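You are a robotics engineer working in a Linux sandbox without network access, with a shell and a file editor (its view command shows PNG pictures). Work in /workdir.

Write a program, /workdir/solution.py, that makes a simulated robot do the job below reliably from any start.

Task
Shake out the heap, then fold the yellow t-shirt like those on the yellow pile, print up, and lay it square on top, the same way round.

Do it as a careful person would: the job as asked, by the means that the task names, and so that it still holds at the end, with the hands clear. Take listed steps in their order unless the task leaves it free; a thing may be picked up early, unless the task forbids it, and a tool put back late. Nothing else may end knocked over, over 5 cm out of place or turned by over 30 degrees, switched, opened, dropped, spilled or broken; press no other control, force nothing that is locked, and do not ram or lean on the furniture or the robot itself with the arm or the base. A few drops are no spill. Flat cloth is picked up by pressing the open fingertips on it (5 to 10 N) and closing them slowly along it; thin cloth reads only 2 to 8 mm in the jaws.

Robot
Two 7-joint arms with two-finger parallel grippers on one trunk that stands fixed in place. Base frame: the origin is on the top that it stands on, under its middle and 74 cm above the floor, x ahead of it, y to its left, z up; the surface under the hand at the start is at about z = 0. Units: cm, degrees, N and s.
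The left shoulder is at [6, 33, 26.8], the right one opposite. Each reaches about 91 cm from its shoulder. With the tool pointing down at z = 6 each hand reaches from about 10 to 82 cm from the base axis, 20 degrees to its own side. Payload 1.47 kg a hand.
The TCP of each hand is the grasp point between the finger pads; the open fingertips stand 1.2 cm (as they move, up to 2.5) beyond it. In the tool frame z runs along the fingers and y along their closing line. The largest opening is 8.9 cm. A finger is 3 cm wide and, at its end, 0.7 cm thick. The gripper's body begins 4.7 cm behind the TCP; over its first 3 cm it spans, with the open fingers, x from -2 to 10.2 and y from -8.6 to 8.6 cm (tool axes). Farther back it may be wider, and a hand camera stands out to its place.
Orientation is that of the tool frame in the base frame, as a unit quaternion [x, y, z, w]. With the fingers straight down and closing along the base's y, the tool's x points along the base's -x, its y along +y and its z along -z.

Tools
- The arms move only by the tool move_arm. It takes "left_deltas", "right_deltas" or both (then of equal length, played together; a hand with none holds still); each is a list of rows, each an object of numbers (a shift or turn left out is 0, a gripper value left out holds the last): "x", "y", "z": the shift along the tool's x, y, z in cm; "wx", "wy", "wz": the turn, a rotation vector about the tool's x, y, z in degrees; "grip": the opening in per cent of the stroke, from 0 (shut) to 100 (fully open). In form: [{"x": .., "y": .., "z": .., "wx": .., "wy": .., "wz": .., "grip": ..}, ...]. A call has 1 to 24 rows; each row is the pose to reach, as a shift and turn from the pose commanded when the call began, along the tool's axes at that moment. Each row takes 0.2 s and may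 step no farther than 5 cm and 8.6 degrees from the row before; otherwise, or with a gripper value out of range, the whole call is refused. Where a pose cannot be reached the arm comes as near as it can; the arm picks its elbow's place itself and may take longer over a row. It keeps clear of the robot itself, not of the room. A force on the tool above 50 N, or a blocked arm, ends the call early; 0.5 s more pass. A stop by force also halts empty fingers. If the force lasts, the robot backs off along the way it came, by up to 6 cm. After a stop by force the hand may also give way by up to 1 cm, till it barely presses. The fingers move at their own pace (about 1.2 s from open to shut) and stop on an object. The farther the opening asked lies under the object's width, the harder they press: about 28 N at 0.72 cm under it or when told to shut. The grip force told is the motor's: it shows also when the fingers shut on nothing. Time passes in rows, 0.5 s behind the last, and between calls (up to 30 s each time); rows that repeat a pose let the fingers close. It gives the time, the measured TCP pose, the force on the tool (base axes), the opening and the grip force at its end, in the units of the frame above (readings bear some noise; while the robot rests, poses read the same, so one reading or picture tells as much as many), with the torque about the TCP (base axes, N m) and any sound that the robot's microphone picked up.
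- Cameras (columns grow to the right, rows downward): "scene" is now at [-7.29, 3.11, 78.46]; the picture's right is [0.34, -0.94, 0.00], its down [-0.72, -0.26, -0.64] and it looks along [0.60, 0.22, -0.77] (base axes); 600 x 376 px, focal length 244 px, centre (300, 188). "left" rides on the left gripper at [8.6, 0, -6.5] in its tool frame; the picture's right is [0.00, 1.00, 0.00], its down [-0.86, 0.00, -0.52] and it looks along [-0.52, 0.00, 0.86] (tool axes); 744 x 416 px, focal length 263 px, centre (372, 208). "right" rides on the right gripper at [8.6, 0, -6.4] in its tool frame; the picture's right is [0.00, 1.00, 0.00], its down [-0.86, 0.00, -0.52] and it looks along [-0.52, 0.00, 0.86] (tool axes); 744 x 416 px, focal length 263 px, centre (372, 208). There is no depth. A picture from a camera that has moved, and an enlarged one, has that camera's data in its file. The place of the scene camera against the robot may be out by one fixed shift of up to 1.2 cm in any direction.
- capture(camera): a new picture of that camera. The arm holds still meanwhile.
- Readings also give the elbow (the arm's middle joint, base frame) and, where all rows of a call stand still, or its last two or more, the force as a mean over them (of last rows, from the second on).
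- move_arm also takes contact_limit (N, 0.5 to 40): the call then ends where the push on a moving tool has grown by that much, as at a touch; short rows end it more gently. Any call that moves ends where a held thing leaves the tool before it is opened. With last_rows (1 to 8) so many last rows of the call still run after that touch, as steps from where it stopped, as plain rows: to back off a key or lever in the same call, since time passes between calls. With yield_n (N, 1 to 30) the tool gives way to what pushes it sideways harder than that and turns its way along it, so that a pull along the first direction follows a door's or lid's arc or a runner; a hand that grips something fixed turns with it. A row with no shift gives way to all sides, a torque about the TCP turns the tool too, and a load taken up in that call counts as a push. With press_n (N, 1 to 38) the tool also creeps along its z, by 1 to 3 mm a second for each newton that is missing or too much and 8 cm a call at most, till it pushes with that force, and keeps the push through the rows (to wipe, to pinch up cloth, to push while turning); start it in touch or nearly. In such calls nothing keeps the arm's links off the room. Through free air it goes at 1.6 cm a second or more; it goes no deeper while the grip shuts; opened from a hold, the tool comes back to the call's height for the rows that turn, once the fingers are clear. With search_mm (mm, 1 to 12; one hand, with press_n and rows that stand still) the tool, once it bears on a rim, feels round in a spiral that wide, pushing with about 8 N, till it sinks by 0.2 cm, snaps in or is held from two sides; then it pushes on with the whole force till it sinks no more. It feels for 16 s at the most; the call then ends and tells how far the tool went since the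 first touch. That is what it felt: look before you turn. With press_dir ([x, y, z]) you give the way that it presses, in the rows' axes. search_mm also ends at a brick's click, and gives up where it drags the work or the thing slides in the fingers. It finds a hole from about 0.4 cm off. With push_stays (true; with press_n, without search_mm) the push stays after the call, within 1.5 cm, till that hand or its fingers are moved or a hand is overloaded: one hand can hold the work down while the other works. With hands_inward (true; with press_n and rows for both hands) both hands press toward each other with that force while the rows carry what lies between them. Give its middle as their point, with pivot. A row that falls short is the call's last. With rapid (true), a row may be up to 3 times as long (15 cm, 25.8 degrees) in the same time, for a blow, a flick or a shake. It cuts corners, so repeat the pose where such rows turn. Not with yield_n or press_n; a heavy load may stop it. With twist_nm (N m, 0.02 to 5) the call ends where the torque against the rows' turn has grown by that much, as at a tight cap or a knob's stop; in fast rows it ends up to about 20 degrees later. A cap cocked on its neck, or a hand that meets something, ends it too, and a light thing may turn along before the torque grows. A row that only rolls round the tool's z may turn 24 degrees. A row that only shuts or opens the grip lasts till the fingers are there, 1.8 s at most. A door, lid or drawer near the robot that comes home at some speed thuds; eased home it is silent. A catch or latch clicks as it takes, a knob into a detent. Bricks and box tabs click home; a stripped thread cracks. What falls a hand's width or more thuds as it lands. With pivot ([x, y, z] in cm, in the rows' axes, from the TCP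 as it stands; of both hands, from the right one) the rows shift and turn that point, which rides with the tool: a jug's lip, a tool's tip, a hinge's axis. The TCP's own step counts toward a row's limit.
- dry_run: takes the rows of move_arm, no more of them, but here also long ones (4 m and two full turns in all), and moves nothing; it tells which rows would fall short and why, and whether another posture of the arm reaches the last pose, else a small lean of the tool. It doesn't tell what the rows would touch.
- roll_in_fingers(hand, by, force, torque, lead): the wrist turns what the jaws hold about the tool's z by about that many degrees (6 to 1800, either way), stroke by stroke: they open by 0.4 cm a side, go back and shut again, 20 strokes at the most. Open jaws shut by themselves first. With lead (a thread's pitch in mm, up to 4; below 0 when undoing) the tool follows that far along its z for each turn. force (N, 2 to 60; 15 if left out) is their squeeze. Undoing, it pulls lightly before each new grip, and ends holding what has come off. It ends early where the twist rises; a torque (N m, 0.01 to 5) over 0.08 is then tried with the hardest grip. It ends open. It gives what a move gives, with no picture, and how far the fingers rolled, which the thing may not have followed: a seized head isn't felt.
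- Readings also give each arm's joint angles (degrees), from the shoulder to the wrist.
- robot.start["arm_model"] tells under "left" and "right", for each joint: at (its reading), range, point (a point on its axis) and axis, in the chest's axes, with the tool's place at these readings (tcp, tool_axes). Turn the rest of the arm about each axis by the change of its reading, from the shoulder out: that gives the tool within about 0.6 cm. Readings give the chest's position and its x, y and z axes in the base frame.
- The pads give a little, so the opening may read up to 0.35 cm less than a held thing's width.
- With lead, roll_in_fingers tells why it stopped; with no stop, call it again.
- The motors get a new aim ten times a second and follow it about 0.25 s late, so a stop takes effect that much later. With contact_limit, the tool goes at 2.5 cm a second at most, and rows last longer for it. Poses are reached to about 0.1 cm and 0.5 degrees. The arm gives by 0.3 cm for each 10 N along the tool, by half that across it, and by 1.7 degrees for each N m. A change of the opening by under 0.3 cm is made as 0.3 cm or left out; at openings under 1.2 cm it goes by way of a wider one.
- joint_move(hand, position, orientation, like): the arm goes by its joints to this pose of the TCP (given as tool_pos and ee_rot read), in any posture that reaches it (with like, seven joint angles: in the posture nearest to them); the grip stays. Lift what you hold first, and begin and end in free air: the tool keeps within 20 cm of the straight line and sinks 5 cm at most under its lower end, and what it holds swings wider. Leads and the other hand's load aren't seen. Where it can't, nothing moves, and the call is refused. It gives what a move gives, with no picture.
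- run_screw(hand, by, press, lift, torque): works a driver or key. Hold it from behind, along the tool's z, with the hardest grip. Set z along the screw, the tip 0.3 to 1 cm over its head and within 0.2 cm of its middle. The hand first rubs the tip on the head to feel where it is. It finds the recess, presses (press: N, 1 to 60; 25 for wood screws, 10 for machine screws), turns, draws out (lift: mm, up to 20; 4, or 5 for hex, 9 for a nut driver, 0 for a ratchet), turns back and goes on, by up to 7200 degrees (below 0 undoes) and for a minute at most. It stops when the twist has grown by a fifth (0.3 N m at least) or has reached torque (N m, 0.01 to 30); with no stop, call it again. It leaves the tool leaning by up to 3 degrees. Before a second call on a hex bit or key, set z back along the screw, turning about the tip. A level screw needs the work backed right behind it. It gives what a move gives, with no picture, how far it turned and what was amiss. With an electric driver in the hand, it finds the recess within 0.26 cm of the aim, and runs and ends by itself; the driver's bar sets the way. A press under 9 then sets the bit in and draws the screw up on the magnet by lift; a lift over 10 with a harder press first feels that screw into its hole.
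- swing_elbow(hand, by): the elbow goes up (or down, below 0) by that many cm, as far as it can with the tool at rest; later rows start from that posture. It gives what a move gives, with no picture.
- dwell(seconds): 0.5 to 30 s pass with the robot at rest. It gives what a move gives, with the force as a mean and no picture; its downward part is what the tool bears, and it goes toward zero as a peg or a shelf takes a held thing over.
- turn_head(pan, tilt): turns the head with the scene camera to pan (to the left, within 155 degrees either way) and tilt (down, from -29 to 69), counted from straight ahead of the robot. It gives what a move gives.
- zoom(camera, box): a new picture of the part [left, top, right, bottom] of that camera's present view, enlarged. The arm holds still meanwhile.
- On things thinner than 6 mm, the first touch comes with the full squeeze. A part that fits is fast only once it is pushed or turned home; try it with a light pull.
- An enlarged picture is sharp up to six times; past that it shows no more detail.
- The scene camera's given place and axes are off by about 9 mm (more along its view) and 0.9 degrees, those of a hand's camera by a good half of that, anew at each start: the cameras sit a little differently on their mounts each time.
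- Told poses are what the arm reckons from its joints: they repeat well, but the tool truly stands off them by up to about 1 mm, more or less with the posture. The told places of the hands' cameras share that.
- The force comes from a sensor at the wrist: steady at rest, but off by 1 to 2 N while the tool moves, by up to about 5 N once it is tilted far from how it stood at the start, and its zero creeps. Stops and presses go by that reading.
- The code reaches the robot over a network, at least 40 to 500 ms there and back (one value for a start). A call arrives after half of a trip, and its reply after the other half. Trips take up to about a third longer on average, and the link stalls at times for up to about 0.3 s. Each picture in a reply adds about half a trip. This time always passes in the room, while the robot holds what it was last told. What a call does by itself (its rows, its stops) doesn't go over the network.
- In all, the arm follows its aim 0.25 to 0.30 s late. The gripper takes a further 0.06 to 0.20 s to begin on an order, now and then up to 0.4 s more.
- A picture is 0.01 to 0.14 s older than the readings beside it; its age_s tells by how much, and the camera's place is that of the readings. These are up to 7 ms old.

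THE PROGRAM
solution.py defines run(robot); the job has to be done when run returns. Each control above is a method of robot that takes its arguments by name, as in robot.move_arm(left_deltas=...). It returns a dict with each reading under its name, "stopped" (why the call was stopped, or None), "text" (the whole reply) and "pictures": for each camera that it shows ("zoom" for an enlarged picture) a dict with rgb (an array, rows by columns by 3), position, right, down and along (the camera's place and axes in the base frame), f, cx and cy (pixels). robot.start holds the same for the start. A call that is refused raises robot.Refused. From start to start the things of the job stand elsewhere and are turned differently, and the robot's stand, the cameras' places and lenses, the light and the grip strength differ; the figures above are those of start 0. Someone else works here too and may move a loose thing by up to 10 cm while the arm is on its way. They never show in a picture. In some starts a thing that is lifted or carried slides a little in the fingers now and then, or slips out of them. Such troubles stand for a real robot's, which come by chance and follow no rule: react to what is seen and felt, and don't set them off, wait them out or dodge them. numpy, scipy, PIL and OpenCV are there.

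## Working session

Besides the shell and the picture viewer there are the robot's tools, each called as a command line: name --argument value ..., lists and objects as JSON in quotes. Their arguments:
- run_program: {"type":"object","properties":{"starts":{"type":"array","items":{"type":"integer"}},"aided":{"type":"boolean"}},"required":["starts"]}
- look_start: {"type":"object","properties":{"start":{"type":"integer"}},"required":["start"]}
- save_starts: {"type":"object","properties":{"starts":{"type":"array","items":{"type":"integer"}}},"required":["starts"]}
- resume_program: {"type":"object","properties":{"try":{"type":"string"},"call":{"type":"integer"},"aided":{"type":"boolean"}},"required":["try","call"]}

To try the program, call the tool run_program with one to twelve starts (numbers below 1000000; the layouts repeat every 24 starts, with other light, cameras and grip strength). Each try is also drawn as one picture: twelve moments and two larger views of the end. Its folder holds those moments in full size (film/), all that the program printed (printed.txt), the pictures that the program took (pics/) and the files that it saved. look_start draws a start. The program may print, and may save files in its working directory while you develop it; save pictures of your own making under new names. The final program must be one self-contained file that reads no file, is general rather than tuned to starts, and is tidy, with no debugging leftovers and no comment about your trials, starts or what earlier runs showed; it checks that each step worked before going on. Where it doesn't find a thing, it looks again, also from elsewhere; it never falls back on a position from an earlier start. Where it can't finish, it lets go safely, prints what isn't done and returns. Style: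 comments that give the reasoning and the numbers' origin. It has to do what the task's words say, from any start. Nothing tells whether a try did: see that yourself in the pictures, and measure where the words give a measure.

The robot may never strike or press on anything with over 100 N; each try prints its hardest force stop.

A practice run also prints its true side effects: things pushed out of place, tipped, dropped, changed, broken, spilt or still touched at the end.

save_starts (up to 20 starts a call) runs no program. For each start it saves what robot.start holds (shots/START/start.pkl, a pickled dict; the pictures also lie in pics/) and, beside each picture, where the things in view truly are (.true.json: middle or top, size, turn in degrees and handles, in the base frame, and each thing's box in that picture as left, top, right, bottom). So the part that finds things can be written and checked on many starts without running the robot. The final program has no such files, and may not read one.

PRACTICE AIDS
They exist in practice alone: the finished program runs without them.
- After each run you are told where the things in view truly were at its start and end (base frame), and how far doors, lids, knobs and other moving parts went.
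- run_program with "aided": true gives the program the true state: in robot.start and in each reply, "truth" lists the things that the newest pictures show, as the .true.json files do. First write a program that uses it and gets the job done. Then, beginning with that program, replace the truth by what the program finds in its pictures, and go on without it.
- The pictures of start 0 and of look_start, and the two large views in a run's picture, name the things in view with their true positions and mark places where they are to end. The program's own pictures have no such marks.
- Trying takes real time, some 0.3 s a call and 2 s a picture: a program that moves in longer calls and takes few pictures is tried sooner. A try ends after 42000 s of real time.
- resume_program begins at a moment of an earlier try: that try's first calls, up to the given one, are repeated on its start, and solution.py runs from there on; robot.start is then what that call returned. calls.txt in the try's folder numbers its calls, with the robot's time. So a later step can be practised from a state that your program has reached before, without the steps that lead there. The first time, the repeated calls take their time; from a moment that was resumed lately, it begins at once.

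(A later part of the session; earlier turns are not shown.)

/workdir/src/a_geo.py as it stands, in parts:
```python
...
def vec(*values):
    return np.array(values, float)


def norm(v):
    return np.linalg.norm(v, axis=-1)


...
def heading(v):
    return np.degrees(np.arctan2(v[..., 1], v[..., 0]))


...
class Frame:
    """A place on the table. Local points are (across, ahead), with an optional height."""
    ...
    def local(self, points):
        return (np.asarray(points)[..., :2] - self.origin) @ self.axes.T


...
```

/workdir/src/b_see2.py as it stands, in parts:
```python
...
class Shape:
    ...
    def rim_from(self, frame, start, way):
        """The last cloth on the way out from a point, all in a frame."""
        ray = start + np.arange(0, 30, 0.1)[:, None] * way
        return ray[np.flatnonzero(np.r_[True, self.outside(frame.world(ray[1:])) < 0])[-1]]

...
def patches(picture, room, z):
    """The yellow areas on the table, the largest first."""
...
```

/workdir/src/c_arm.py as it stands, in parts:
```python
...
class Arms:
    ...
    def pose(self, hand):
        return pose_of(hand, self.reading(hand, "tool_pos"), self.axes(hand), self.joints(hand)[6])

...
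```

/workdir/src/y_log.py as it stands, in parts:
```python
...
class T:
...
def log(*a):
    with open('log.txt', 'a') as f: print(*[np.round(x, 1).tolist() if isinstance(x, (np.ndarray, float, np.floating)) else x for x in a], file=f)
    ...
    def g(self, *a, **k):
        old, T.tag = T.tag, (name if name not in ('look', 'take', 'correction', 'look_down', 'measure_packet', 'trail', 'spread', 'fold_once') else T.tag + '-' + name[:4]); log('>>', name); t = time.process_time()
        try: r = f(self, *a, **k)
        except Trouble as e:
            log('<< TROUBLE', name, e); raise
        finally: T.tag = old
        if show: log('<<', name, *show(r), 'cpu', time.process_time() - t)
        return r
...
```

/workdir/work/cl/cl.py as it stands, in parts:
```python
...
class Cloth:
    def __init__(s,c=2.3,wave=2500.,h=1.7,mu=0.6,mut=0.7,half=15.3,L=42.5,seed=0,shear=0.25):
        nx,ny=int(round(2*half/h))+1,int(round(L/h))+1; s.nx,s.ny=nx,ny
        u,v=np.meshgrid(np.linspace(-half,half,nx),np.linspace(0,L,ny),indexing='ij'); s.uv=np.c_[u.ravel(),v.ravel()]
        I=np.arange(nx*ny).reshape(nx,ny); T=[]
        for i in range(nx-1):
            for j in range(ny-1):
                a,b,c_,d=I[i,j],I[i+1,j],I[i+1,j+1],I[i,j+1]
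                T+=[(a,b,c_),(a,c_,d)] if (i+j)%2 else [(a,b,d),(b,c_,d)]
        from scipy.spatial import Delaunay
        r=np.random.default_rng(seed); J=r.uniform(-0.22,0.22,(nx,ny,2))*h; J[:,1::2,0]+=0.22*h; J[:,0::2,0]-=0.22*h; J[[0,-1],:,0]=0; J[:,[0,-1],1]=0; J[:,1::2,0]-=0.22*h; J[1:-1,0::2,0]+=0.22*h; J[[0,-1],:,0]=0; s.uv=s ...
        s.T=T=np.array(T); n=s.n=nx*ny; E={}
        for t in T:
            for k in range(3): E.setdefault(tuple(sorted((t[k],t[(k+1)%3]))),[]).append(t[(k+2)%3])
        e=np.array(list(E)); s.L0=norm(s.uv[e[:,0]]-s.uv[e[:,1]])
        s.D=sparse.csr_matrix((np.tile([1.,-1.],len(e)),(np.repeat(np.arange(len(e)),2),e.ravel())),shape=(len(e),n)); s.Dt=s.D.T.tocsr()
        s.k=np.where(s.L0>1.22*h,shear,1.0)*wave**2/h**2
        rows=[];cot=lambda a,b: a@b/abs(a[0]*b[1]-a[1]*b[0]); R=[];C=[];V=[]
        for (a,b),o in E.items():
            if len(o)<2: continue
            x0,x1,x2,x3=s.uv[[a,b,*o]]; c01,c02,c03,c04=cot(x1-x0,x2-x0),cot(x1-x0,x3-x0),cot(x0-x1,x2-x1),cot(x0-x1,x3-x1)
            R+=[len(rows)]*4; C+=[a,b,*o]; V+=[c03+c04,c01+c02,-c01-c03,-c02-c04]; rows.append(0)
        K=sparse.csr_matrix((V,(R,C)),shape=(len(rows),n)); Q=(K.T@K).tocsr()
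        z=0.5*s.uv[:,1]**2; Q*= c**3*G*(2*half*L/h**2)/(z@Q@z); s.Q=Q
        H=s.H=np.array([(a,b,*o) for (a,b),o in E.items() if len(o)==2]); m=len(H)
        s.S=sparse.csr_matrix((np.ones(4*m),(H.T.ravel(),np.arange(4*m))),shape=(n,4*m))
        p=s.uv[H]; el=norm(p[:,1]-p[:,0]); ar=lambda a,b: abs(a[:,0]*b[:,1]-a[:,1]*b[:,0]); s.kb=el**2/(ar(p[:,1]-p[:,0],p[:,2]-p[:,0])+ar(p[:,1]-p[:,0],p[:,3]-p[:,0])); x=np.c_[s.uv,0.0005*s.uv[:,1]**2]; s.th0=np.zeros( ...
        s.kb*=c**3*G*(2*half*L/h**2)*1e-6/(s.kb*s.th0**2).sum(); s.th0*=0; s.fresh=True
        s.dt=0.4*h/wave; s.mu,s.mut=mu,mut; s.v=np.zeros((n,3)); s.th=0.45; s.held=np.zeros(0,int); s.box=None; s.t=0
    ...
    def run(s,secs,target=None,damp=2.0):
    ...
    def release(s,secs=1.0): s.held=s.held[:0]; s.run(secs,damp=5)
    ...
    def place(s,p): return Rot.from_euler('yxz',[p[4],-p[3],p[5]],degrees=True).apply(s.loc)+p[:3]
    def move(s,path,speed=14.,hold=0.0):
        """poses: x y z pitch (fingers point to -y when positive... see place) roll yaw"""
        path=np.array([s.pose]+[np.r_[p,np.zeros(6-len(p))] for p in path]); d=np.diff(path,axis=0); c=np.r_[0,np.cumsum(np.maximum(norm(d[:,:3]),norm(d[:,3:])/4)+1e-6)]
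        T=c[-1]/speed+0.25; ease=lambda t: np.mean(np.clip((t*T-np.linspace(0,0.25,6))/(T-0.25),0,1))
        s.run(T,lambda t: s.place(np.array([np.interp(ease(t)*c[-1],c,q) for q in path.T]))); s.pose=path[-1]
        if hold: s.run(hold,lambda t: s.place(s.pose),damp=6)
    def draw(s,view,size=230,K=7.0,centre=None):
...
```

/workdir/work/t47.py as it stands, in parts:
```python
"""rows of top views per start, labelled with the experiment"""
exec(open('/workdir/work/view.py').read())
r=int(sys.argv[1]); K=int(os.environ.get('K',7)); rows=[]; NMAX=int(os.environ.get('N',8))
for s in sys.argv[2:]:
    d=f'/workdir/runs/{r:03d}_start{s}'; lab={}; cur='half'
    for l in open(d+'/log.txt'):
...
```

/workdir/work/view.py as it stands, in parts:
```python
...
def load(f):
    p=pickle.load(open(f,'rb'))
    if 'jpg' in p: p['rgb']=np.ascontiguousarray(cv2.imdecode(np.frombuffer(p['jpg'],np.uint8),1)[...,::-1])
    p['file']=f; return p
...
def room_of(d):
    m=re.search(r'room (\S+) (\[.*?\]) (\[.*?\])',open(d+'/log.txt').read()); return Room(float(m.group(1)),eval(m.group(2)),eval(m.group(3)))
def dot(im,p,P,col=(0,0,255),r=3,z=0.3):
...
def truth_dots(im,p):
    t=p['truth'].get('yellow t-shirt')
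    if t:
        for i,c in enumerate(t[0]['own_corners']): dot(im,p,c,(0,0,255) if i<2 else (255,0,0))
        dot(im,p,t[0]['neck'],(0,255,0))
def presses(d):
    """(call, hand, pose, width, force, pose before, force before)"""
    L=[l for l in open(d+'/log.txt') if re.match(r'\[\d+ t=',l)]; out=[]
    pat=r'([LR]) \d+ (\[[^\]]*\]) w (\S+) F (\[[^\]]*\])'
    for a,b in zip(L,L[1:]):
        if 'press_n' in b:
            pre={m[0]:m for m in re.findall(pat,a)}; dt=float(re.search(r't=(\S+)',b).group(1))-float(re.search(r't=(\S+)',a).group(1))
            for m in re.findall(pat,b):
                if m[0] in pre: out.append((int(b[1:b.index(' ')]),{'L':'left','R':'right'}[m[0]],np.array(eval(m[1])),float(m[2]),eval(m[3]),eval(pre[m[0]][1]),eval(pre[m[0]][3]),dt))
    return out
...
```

View /workdir/work/a.png

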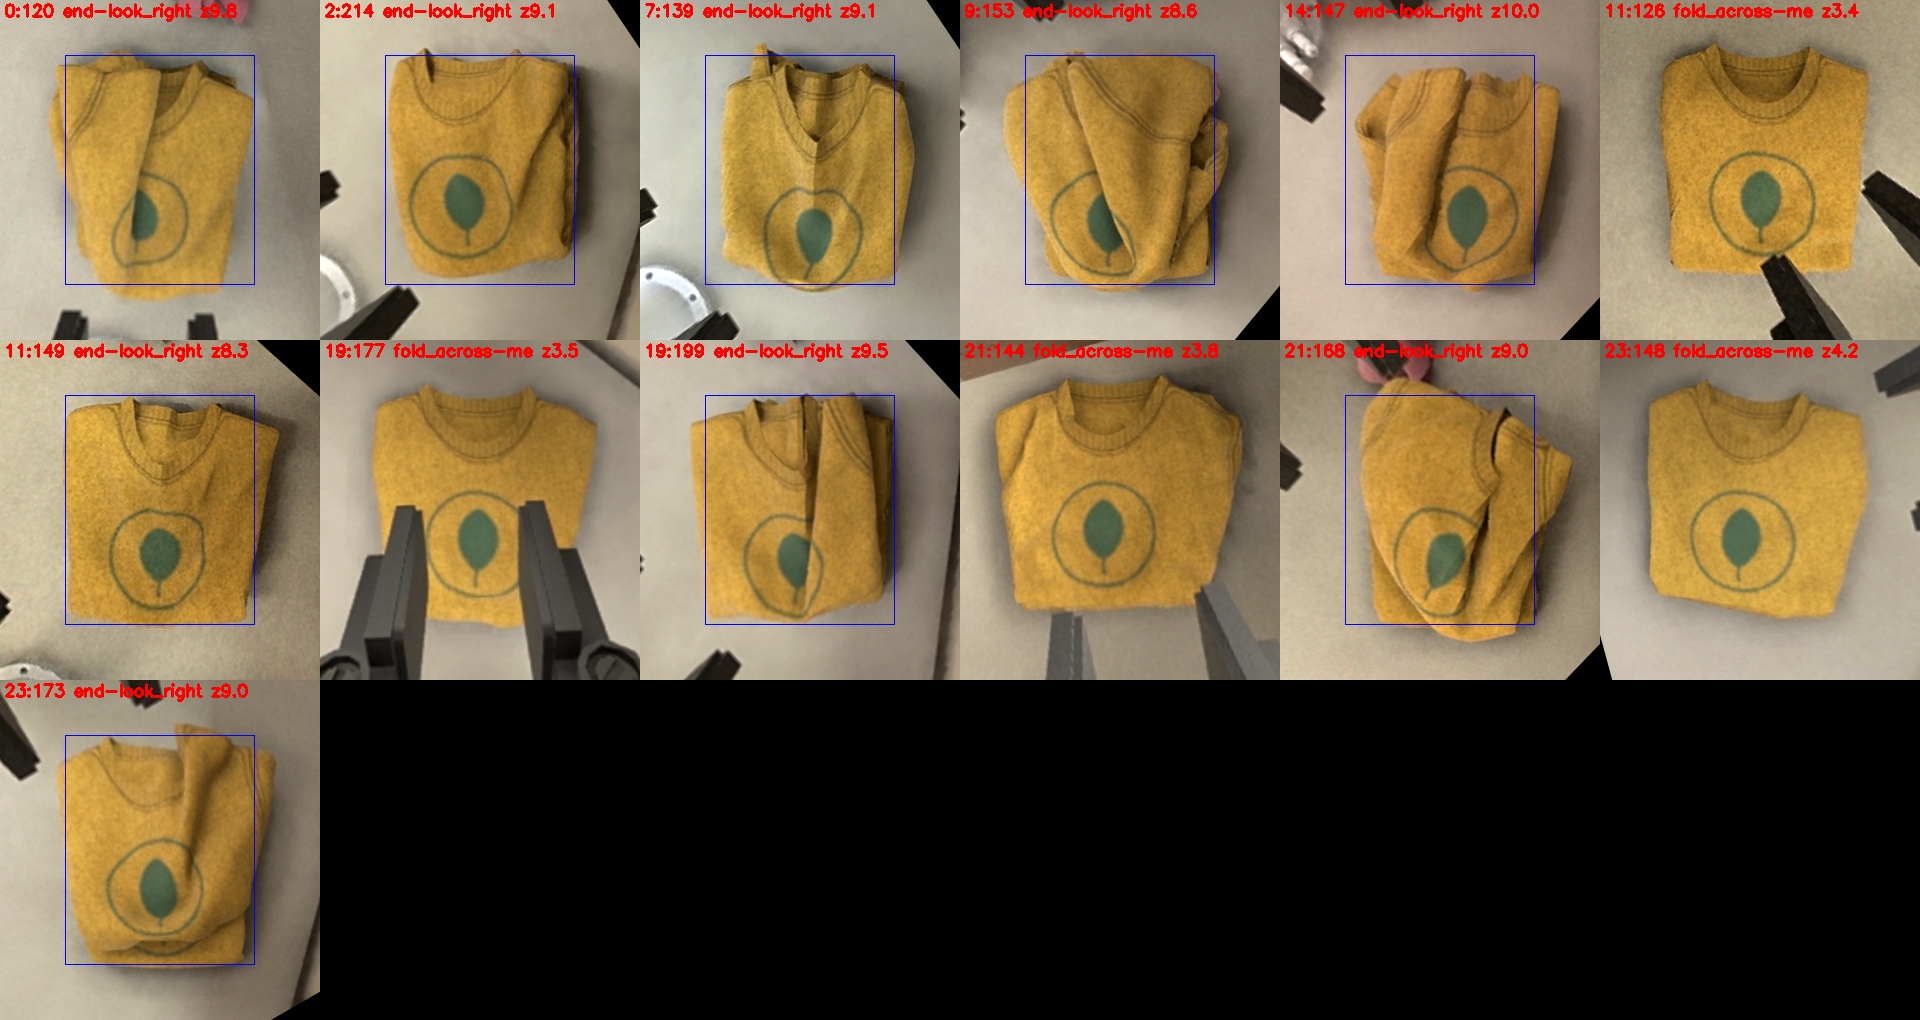

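```bash
cd /workdir/work/cl; cat a3.py a4.py a5.py
```

```text
from cl import *
from multiprocessing import Pool
import copy
SETS=[dict(c=1.2,wave=2000,seed=0,mu=1.3,mut=1.3),dict(c=1.0,wave=2000,seed=1,mu=0.9,mut=1.0),dict(c=1.3,wave=2500,seed=2,mu=1.5,mut=1.5),dict(c=1.2,wave=2500,seed=3,shear=0.05,mu=1.2,mut=1.2),dict(c=1.1,wave=1500,seed=4,shear=1,mu=1.2,mut=1.2),dict(c=1.4,wave=2000,seed=5,shear=0.1,mu=1.5,mut=1.5),
 dict(c=0.9,wave=2000,seed=6,mu=1.3,mut=1.3),dict(c=1.1,wave=2000,seed=7,shear=0.1,mu=1.0,mut=1.0)]
d=19.5; e=-8.5; Z=4.1
def lay(c,over=2,speed=12,pitch=0):
    c.move([(0,e+d+over,Z+d,pitch),(0,e+.5*d,Z+.7*d-over/4,pitch),(0,e+2.5,7.9,pitch),(0,e,5.6,pitch)],speed)
def S_base(c): lay(c)
def S_fast(c): lay(c,speed=45)
def S_long(c): c.move([(0,e+d+11,28)],30,0.3); c.move([(0,e+d+10,Z+d-1),(0,e+.7*d,Z+.5*d),(0,e+4,9),(0,e,5.6)],12)
def S_tiltA(c): c.move([np.r_[c.pose[:3],70]],20,0.3); c.move([np.r_[c.pose[:3],0]],20); lay(c)
def S_pitchA(c): c.move([np.r_[c.pose[:3],40]],20,0.3); lay(c,pitch=40)
def S_pitchB(c): c.move([np.r_[c.pose[:3],-40]],20,0.3); lay(c,pitch=-40)
def S_yaw(c): c.move([(0,e+d+2,Z+d)],12); c.move([(0,e+d*t+(t>0)*1,Z+1.5+d*np.sqrt(1-(1-t)**2)*0.85*t**0.3,0,0,20*(-1)**k*(t>0.1)) for k,t in enumerate(np.linspace(0.9,0,10))],25)
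def S_side(c): c.move([(0,e+d+2,Z+d)],12); c.move([(2.5*(-1)**k*(t>0.1),e+d*t+(t>0)*1,Z+1.5+d*np.sqrt(1-(1-t)**2)*0.85*t**0.3) for k,t in enumerate(np.linspace(0.9,0,10))],20)
def S_bounce(c): c.move([(0,e+d+2,Z+d)],12); c.move([(0,e+d*t+(t>0)*1,Z+1.5+d*np.sqrt(1-(1-t)**2)*0.85*t**0.3+5*(k%2==0)) for k,t in enumerate(np.linspace(0.9,0,10))],30)
def S_swing(c): c.move([(0,e+d-12,28)],15,0.5); c.move([(0,e+d+3,24),(0,e+8,13),(0,e,5.6)],60)
def S_arc(c): c.move([(0,e+d+1,Z+d+1)]+[(0,e+d-d*np.sin(a),Z+1.5+(d-1)*np.cos(a)) for a in np.radians([15,30,45,60,75,90])],12)
NAMES=[k for k in list(globals()) if k.startswith('S_')]
def mk(i):
    c=Cloth(**SETS[i]); c.dt=min(c.dt,3.5e-4); c.fold(); c.run(1.5,damp=10); c.x0=c.x.copy(); c.m0=c.measure(); pickle.dump(c,open(f'p{i}.pkl','wb'))
    c.grip(); y=c.pose[1]; c.move([(0,y+4,11),(0,y+12,20),(0,y+16,28)],hold=0.7)
    c.box=(np.array([0,0.]),np.array([9.45,11.45])); c.x[:,1]+=e+d+2-c.pose[1]; c.pose[1]=e+d+2; pickle.dump(c,open(f'h{i}.pkl','wb')); return c.draw('below',150,5)
def go(a):
    c=pickle.load(open(f'h{a[0]}.pkl','rb')); globals()[a[1]](c); c.release(0.7); r=(c.x-c.x0)[:,:2]; r-=r.mean(0); im=c.draw('top',150,5); cv2.putText(im,a[1][2:],(2,12),0,0.45,(0,0,255))
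    return im,np.r_[np.sqrt((r*r).sum(1).mean()),c.m0[0]-c.measure()[0]]
if __name__=='__main__':
    P=Pool(2); h=P.map(mk,range(8)); R=P.map(go,[(i,n) for i in range(8) for n in NAMES],1); k=len(NAMES)
    cv2.imwrite('../a.png',np.vstack([np.hstack([h[i]]+[r[0] for r in R[i*k:i*k+k]]) for i in range(8)]))
    M=np.array([r[1] for r in R]).reshape(8,k,2)
    for j,n in enumerate(NAMES): print(n,M[:,j,0].round(1),M[:,j,1].round(1),M[:,j].mean(0).round(2))
from a3 import *
def run(i,bite=3.0,p_up=0,p_hang=0,p_end=None,speed=12,over=2,low=0.7,x0=0,wait=0.7):
    c=pickle.load(open(f'p{i}.pkl','rb')); c.grip(bite,x0); y=c.pose[1]; D=22.5-bite; E=-11.5+bite; p_end=p_hang if p_end is None else p_end
    c.move([(x0,y+.5,4,p_up),(x0,y+4,11,p_up),(x0,y+12,20,p_up),(x0,y+16,D+9,p_up)],20,hold=0.3); c.move([(x0,y+16,D+9,p_hang)],20,hold=wait); h=c.draw('below',150,5)
    c.box=(np.array([0,0.]),np.array([9.45,11.45])); c.x[:,1]+=E+D+over-c.pose[1]; c.pose[1]=E+D+over
    c.move([(x0,E+D+over,Z+D,p_hang),(x0,E+.5*D,Z+low*D-over/4,(p_hang+p_end)/2),(x0,E+2.5,7.9,p_end),(x0,E,5.6,p_end)],speed); c.release(0.7)
    r=(c.x-c.x0)[:,:2]; r-=r.mean(0); return c.draw('top',150,5),np.r_[np.sqrt((r*r).sum(1).mean()),c.m0[0]-c.measure()[0]],h
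def go(a):
    im,m,h=run(a[0],**a[1]); cv2.putText(im,' '.join(f'{k[:3]}{v}' for k,v in a[1].items()),(2,12),0,0.33,(0,0,255)); return np.vstack([im,h[35:115]]),m
def sweep(V,sets=(0,1,3,4,6,7)):
    R=Pool(2).map(go,[(i,n) for i in sets for n in V],1); k=len(V); n=len(sets)
    cv2.imwrite('../a.png',np.vstack([np.hstack([r[0] for r in R[i*k:i*k+k]]) for i in range(n)]))
    M=np.array([r[1] for r in R]).reshape(n,k,2)
    for j,v in enumerate(V): print(M[:,j].mean(0).round(2),M[:,j,0].round(1),M[:,j,1].round(1),v)
if __name__=='__main__':
    sweep([dict(),dict(p_hang=-20),dict(p_hang=-45),dict(p_hang=-70),dict(p_up=-45,p_hang=-45),dict(p_up=-45,p_hang=0),dict(p_end=-45),dict(p_hang=-45,p_end=0),dict(p_hang=-45,speed=40),dict(p_hang=-45,low=0.55),dict(bite=5),dict(bite=5,p_hang=-45)])
from a4 import *
if __name__=='__main__':
    sweep([dict(),dict(p_hang=-45),dict(p_up=-45,p_hang=-45),dict(p_up=-45,p_hang=0),dict(p_up=-45,p_hang=-45,p_end=0),dict(p_up=-30,p_hang=-30),dict(p_hang=-70),dict(p_hang=-70,p_end=0),dict(p_up=-60,p_hang=-60,p_end=-10)])
```

```bash
cd /workdir/work/cl; python3 - <<'E'
s=open('cl.py').read()
s=s.replace("half=15.3,L=42.5,seed=0,shear=0.25):","half=15.3,L=42.5,seed=0,shear=0.25,poly=None):")
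s=s.replace("        s.T=T=np.array(T); n=s.n=nx*ny; E={}","""        T=np.array(T); area=2*half*L
        if poly is not None:
            T=T[[cv2.pointPolygonTest(poly.astype(np.float32),tuple(map(float,q)),False)>=0 for q in s.uv[T].mean(1)]]; used,T=np.unique(T,return_inverse=True); T=T.reshape(-1,3); s.uv=s.uv[used]; area=len(T)*h*h/2
        s.T=T; n=s.n=len(s.uv); E={}""").replace("(2*half*L/h**2)","(area/h**2)")
open('cl2.py','w').write(s)
E
cat > b1.py <<'E'
from cl2 import *
from multiprocessing import Pool
HP=np.array([(15.4,-1),(15.6,26.4),(19.2,25.3),(24.2,33),(14,39.7),(6.6,42.7),(2.5,42.2)]); POLY=np.r_[HP,HP[::-1]*(-1,1)]
SETS=[dict(c=1.2,wave=2000,seed=0,mu=1.3,mut=1.3),dict(c=1.5,wave=2000,seed=1,mu=0.9,mut=1.0),dict(c=1.8,wave=2500,seed=2,mu=1.0,mut=1.0),dict(c=1.3,wave=2500,seed=3,shear=0.05,mu=1.2,mut=1.2)]
def strip(i,w0=8.4,w1=7.9):
    import os
    f=f's{i}_{w0}_{w1}.pkl'
    if os.path.exists(f): return pickle.load(open(f,'rb'))
    c=Cloth(half=23.8,poly=POLY,**SETS[i]); c.dt=min(c.dt,3.5e-4); u,v=c.uv.T; w=np.interp(v,(0,42),(w0,w1))
    R=np.where(u>0,0.4,0.4+0.35*np.clip((v-19)/5,0,1)); a0=w-R; t=np.clip((abs(u)-a0)/R,0,np.pi)
    x=np.where(abs(u)<a0,abs(u),a0+R*np.sin(t)-np.maximum(abs(u)-a0-np.pi*R,0))*np.sign(u); z=R*np.cos(t)-R
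    c.x=np.c_[np.clip(x,-w+0.9*(u>12),w+2),v,z-z.min()+0.2]+np.random.default_rng(0).normal(size=(c.n,3))*0.01; c.run(1.2,damp=10); pickle.dump(c,open(f,'wb')); return c
def pinch(c,xs,y0=21.0,jaw=2.0,flaps=(1,-1)):
    u,v=c.uv.T; near=(np.min([abs(c.x[:,0]-x) for x in xs],0)<1.75)&(abs(v-y0)<jaw+0.3); inner=abs(u)>8.6
    near&=~inner|np.isin(np.sign(u),flaps); c.held=np.flatnonzero(near); d=(v-y0)[c.held]; inner=inner[c.held]
    c.loc=np.c_[c.x[c.held,0],np.sign(d)*np.minimum(abs(d),1)*np.where(inner,0.2,0.55),jaw-abs(d)-0.45*inner*(abs(d)<1)]
    c.pose=np.r_[0,y0+jaw,0.5,0,0,0]; a=c.x[c.held].copy(); b=c.place(c.pose); c.y0=y0
    c.run(0.8,lambda t: a*(1-t)+t*b)
def widths(c):
    u,v=c.uv.T; return [c.x[v>34,0].min(),c.x[v>34,0].max(),c.x[v<6,0].min(),c.x[v<6,0].max(),np.ptp(c.x[abs(v-21)<3,0]),c.x[:,2].max()-4.1*(c.box is not None)]
def half(c,xs=(6.4,-6.4),jaw=2.0,flaps=(1,-1),lift=21,speed=15):
    pinch(c,xs,21,jaw,flaps); y=c.pose[1]
    c.move([(0,y+3,4.5),(0,y+lift+2,lift)],20,hold=0.6); h=c.draw('below' and 'front',150,5)
    c.move([(0,y+lift-2,lift-2),(0,y+1.5,3.2),(0,y-1,1.8)],speed); c.release(0.7); return h
def go(a):
    c=strip(a[0],*a[1].get('w',(8.4,7.9))); k={k:v for k,v in a[1].items() if k!='w'}; w=widths(c); h=half(c,**k); im=c.draw('top',150,5)
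    return np.vstack([im,h]),np.array(widths(c))
def sweep(V,go,sets=range(4)):
    for i in sets:
        for w in {v.get('w',(8.4,7.9)) for v in V}: strip(i,*w)
    R=Pool(2).map(go,[(i,n) for i in sets for n in V],1); k=len(V); n=len(sets)
    cv2.imwrite('../a.png',np.vstack([np.hstack([r[0] for r in R[i*k:i*k+k]]) for i in range(n)]))
    M=np.array([r[1] for r in R]).reshape(n,k,-1)
    for j,v in enumerate(V): print('sh',(M[:,j,1]-M[:,j,0]).round(1),'hem',(M[:,j,3]-M[:,j,2]).round(1),'fold',M[:,j,4].round(1),'z',M[:,j,5].round(1),v)
if __name__=='__main__':
    print([np.round(widths(strip(i)),1) for i in range(4)])
    sweep([dict(flaps=()),dict(),dict(xs=(4,-4),flaps=()),dict(xs=(4,-4)),dict(xs=(3,-3)),dict(xs=(0,),w=(7.6,7.6)),dict(xs=(0,),w=(7.6,7.6),flaps=()),dict(jaw=3.2)],go)
E
time python3 b1.py
```

```text
[array([-8.5,  8.4, -8.4,  8.4, 16.8,  1.1]), array([-8.5,  8.3, -8.4,  8.4, 16.7,  1.1]), array([-8.5,  8.2, -8.4,  8.3, 16.5,  1.4]), array([-8.5,  8.3, -8.4,  8.4, 16.8,  1.1])]
sh [26.6 23.6 23.2 26.6] hem [25.  27.3 22.6 28.9] fold [14.9 15.3 17.3 16.5] z [4.7 3.8 4.2 3.5] {'flaps': ()}
sh [18.  17.7 18.9 18.7] hem [20.3 20.4 22.  20.2] fold [16.8 16.8 17.1 16.7] z [3.2 3.6 3.7 3.7] {}
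sh [23.5 23.5 26.4 31.8] hem [13.8 21.9 22.6 23.6] fold [17.2 18.6 22.4 16. ] z [4.7 4.5 5.2 3.4] {'xs': (4, -4), 'flaps': ()}
sh [17.1 17.9 17.3 16.8] hem [16.8 18.2 18.8 19.4] fold [16.9 17.  16.9 16.9] z [3.3 3.2 3.6 2.7] {'xs': (4, -4)}
sh [17.  17.  15.9 16.8] hem [20.3 18.2 18.5 18.4] fold [16.8 17.  17.  16.9] z [4.  2.8 2.8 2.9] {'xs': (3, -3)}
sh [15.4 16.7 16.  14.8] hem [16.9 17.4 10.5 11.6] fold [15.9 16.4 16.3 14.8] z [3.9 3.3 4.9 3.5] {'xs': (0,), 'w': (7.6, 7.6)}
sh [21.4 19.8 18.7 18.8] hem [ 9.4 15.9  8.9 12.1] fold [12.5 18.9 13.  14. ] z [5.9 5.5 7.6 5.8] {'xs': (0,), 'w': (7.6, 7.6), 'flaps': ()}
sh [16.3 18.7 16.9 17. ] hem [20.3 20.  20.1 18.8] fold [16.9 17.  16.9 16.4] z [3.9 4.  3.2 4.4] {'jaw': 3.2}
real	1m58.759s
user	3m35.395s
sys	0m0.316s
```

View /workdir/work/a.png

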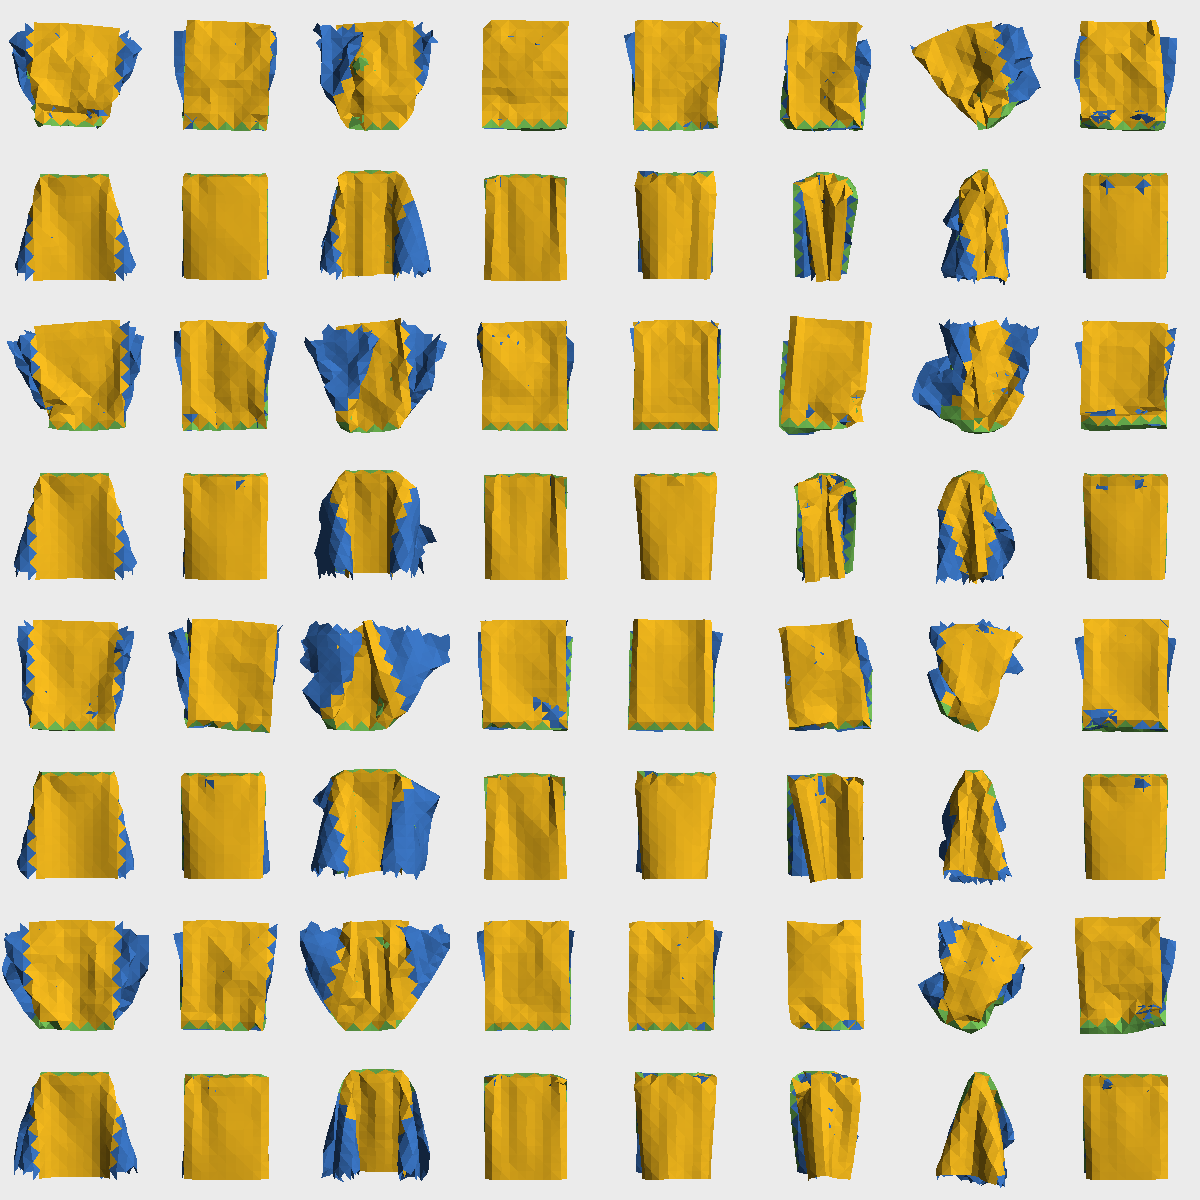

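```bash
cd /workdir; cat > work/t49.py <<'E'
exec(open('/workdir/work/view.py').read())
ims=[]
for r,ss in ((16,(0,1,3,4,5,8,12,13,15,17,20,22)),(15,(11,19,21,23))):
  for s in ss:
    d=f'/workdir/runs/{r:03d}_start{s}'; L=open(d+'/log.txt').read().split('>> fold_across')[1].split('\n')
    pat=r'([LR]) \d+ (\[[^\]]*\]) w (\S+) F (\[[^\]]*\])'
    H=[{m[0]:(np.array(eval(m[1])),float(m[2]),eval(m[3])) for m in re.findall(pat,l)} for l in L if ' w ' in l]
    k=[i for i,h in enumerate(H) if len(h)==2 and h['L'][1]<1.5][0]; g,up,end=H[k:k+3]
    f=sorted(glob.glob(d+'/p*across-meas-look_right.pkl'))[0]; p=load(f); t=p['truth']['yellow t-shirt'][0]
    mid=(end['L'][0][:2]+end['R'][0][:2])/2; a=heading(up['L'][0][:2]+up['R'][0][:2]-g['L'][0][:2]-g['R'][0][:2]); fr=Frame(mid,a)
    pa=min(patches(p,room_of(d),2.2),key=lambda q:norm(q.centre-mid)); out=[]
    for h in sorted('LR',key=lambda h: fr.local(end[h][0])[0]):
        k=np.sign(fr.local(end[h][0])[0]); out.append(f"{h} x{fr.local(end[h][0])[0]:.1f} tip{norm(g[h][0][4:]):.0f} z{g[h][0][2]} F{g[h][2][2]} w{g[h][1]}/{up[h][1]} sh {max(abs(pa.rim_from(fr,vec(0,y),vec(k,0))[0]) for y in (12,14,16)):.1f}")
    print(s,' | '.join(out),'own',np.round(fr.local(np.array(t['own_corners'])),1).tolist(),np.round(fr.local(np.array(t['neck'])),1))
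E
python3 work/t49.py
```

```text
0 L x-6.5 tip20 z3.2 F7.5 w0.5/0.4 sh 10.7 | R x6.5 tip0 z2.8 F7.1 w0.4/0.4 sh 8.4 own [[-4.2, 17.1], [4.7, 12.9], [4.4, 13.9], [0.6, 13.0]] [-1.7 20.2]
1 L x-6.3 tip11 z3.0 F5.4 w0.5/0.4 sh 9.4 | R x6.3 tip11 z3.1 F4.5 w0.6/0.4 sh 12.0 own [[-5.6, 17.9], [8.8, 15.5], [5.1, 12.4], [4.1, 14.7]] [ 2.1 19.9]
3 L x-6.6 tip20 z3.0 F7.3 w0.4/0.4 sh 11.2 | R x6.6 tip10 z3.0 F8.6 w0.5/0.4 sh 10.1 own [[-6.9, 16.7], [8.2, 17.3], [1.9, 10.0], [1.9, 13.6]] [ 0.2 20. ]
4 L x-6.7 tip20 z3.2 F5.5 w0.4/0.4 sh 10.9 | R x6.7 tip20 z3.1 F6.1 w0.6/0.6 sh 9.9 own [[-7.0, 20.5], [5.8, 17.3], [5.6, 10.6], [-0.7, 14.0]] [-1.5 19.6]
5 R x-6.0 tip10 z3.1 F6.1 w0.4/0.4 sh 9.3 | L x6.0 tip20 z3.2 F6.4 w0.6/0.6 sh 13.3 own [[-6.2, 16.0], [13.2, 15.0], [-3.5, 12.0], [4.6, 11.8]] [ 1.5 20. ]
8 L x-6.9 tip10 z2.9 F5.1 w0.6/0.5 sh 9.0 | R x6.9 tip10 z2.9 F7.5 w0.6/0.5 sh 12.7 own [[-4.5, 17.9], [9.9, 18.3], [2.6, 13.4], [1.6, 12.1]] [ 1.6 18.9]
12 L x-6.0 tip20 z3.1 F5.6 w0.6/0.6 sh 10.2 | R x6.0 tip10 z3.0 F6.2 w0.5/0.4 sh 12.8 own [[-5.9, 17.0], [12.0, 13.3], [0.3, 14.7], [0.9, 16.5]] [ 1.1 21. ]
13 L x-6.1 tip10 z3.0 F5.0 w0.6/0.5 sh 7.4 | R x6.1 tip11 z3.2 F7.2 w0.5/0.5 sh 14.1 own [[-2.5, 19.6], [11.6, 15.3], [7.9, 10.3], [6.4, 12.3]] [ 1.  19.4]
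15 R x-6.1 tip10 z3.1 F7.6 w0.5/0.5 sh 11.4 | L x6.1 tip10 z3.1 F6.2 w0.4/0.4 sh 8.6 own [[-4.1, 17.3], [2.3, 14.2], [4.5, 11.5], [0.7, 14.9]] [-1.2 20.2]
17 L x-6.8 tip20 z3.0 F7.2 w0.4/0.4 sh 12.9 | R x6.8 tip10 z2.9 F9.0 w0.6/0.6 sh 9.6 own [[-11.5, 17.2], [4.7, 17.3], [3.3, 13.2], [-3.8, 13.6]] [-2.1 19.7]
20 L x-6.2 tip20 z3.2 F5.9 w0.6/0.6 sh 9.6 | R x6.2 tip10 z3.0 F7.3 w0.5/0.4 sh 11.5 own [[-5.6, 17.2], [9.3, 16.9], [1.2, 12.4], [0.7, 14.2]] [ 2.3 19.4]
22 L x-6.4 tip10 z3.1 F7.0 w0.5/0.4 sh 11.3 | R x6.4 tip20 z3.2 F7.1 w0.6/0.6 sh 11.0 own [[-5.5, 14.9], [7.4, 11.9], [-1.2, 13.3], [2.7, 16.4]] [-1.5 21.4]
11 L x-6.7 tip20 z3.2 F8.3 w0.5/0.4 sh 8.8 | R x6.7 tip11 z3.1 F6.5 w0.5/0.5 sh 11.9 own [[-3.9, 17.4], [5.9, 17.0], [-0.0, 13.6], [3.2, 14.6]] [ 1.3 19.9]
19 L x-6.4 tip10 z3.0 F5.9 w0.6/0.6 sh 10.1 | R x6.4 tip11 z3.1 F5.9 w0.4/0.4 sh 11.8 own [[-4.2, 16.8], [9.6, 17.0], [0.9, 15.9], [2.9, 15.0]] [ 0.4 20. ]
21 L x-7.5 tip10 z2.9 F7.4 w0.5/0.5 sh 11.3 | R x7.5 tip0 z2.9 F7.6 w0.4/0.4 sh 12.8 own [[-5.1, 17.7], [11.1, 16.8], [2.2, 14.6], [-0.2, 13.6]] [ 0.9 20.3]
23 L x-6.9 tip10 z3.0 F6.7 w0.5/0.4 sh 12.4 | R x6.9 tip10 z3.0 F5.7 w0.5/0.4 sh 9.8 own [[-5.9, 18.4], [6.8, 15.9], [0.4, 15.9], [1.3, 14.5]] [-1.9 19.9]
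```

```bash
cd /workdir; cat > work/t50.py <<'E'
exec(open('/workdir/work/view.py').read())
for r,ss in ((16,(0,1,3,4,5,8,12,13,15,17,20,22)),):
  for s in ss:
    d=f'/workdir/runs/{r:03d}_start{s}'; L=open(d+'/log.txt').read().split('>> fold_across')[0].split('\n'); out=[]
    for i,l in enumerate(L):
        if 'FACE' in l:
            m=re.search(r'FACE (\[.*?\]) (\S+) mis \S+ open (\[.*?\])',l); fr=Frame(eval(m[1]),float(m[2])); t=[x for x in L[:i] if 'TRUE' in x][-1]
            own=np.array(eval(re.search(r'TRUE (\[\[.*?\]\])',t)[1])); neck=np.array(eval(re.search(r'\]\] (\[.*?\])',t)[1])); q=fr.local(own); q[:,0]-=fr.local(neck)[0]
            out.append(f"{m[3]} {np.round(np.c_[q,own[:,2]],1).tolist()} top {t.split()[-1]}")
    print(s,*out[-2:],sep='\n   ')
E
python3 work/t50.py
```

```text
0
   [-1] [[-13.1, 0.4, 1.3], [2.4, 1.4, 0.9], [-3.2, 35.2, 1.4], [-9.6, 35.6, 0.3]] top 3.4
   [] [[-2.7, -0.9, 0.2], [3.0, 0.9, 0.3], [5.0, 33.9, 2.8], [0.7, 34.4, 0.9]] top 3.7
1
   [-1] [[-15.1, 1.6, 0.8], [3.5, -0.5, 0.3], [-4.1, 33.4, 0.1], [-19.6, 29.2, 0.1]] top 3.0
   [] [[-3.6, -0.0, 0.3], [3.4, -0.2, 0.2], [4.4, 32.0, 0.5], [3.7, 33.9, 0.8]] top 2.6
3
   [-1] [[-13.6, 1.9, -3.9], [4.9, -0.4, 0.2], [-3.4, 31.8, 0.1], [-16.8, 30.0, 0.1]] top 3.0
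   [] [[-4.2, 0.7, 0.2], [4.8, 0.3, 0.2], [2.6, 30.3, 1.4], [4.4, 33.5, 0.4]] top 3.5
4
   [-1] [[-13.4, 3.8, -3.6], [5.2, 0.4, 0.2], [-3.8, 34.0, 0.7], [-14.6, 33.2, 0.1]] top 2.3
   [] [[0.4, 0.3, 0.2], [5.2, 1.1, 0.2], [6.8, 33.6, 2.9], [0.7, 34.3, 0.6]] top 3.4
5
   [-1] [[-15.5, 0.6, 0.2], [3.2, 1.0, 0.2], [-4.1, 33.8, 0.5], [-18.2, 32.1, 0.5]] top 2.7
   [] [[-3.3, -0.2, 0.5], [3.8, 1.0, 0.2], [-3.6, 33.3, 0.4], [3.1, 33.6, 1.1]] top 2.8
8
   [-1] [[-17.3, 2.0, 0.2], [2.2, 0.1, 0.2], [-6.1, 34.1, 0.2], [-16.2, 32.1, 0.1]] top 3.6
   [] [[-5.2, 1.7, 0.5], [1.8, 0.8, 0.2], [-0.9, 31.9, 1.9], [0.7, 36.0, 0.1]] top 3.7
12
   [-1] [[-16.6, 2.3, 0.7], [3.9, 0.8, 0.2], [-6.3, 32.3, 0.8], [-22.9, 32.0, 0.4]] top 2.6
   [] [[-3.3, 0.5, 0.2], [3.4, 0.7, 0.2], [0.8, 29.5, 2.8], [0.3, 35.1, 0.2]] top 3.9
13
   [-1] [[-15.4, 0.5, 0.6], [1.0, 0.4, 0.2], [-2.3, 33.3, 0.2], [-18.1, 29.2, 0.1]] top 3.1
   [] [[-2.3, -0.4, 0.3], [1.5, 0.8, 0.2], [6.1, 32.7, 1.2], [4.0, 33.9, 1.1]] top 3.2
15
   [-1] [[-16.3, 0.5, 1.2], [-1.1, 0.5, 0.9], [-4.7, 32.8, 0.5], [-20.1, 31.4, 0.1]] top 3.1
   [] [[-1.4, -0.5, 0.2], [1.0, 0.7, 1.1], [4.4, 31.4, 1.8], [4.1, 33.9, 0.3]] top 2.9
17
   [-1] [[-13.8, 0.9, 0.2], [1.8, 1.2, 0.3], [-0.8, 31.5, 0.1], [-17.7, 32.6, 0.1]] top 3.3
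   [] [[-2.9, -0.8, 0.4], [3.2, 2.3, 0.2], [3.9, 32.1, 1.3], [3.2, 33.3, 0.1]] top 4.1
20
   [-1] [[-17.7, 1.5, 0.2], [0.8, -0.2, 0.2], [-0.9, 31.6, 0.1], [-18.1, 35.9, 0.1]] top 2.4
   [] [[-2.6, 1.3, 0.2], [1.4, -0.1, 0.2], [-1.3, 31.6, 0.1], [-3.1, 36.0, 0.1]] top 3.4
22
   [-1] [[-15.2, 0.4, 0.2], [3.4, 1.0, 0.5], [-3.9, 34.6, 0.1], [-18.9, 31.8, 0.1]] top 3.1
   [] [[-0.7, 0.1, 0.2], [3.1, 1.5, 0.3], [-3.8, 35.0, 0.1], [2.1, 35.3, 1.0]] top 2.8
```

```bash
cd /workdir; K=9 N=6 python3 work/t44.py 15 '(end2?-look_right)' 2 7 11 19 23 14 9 0
```

```text
14
```

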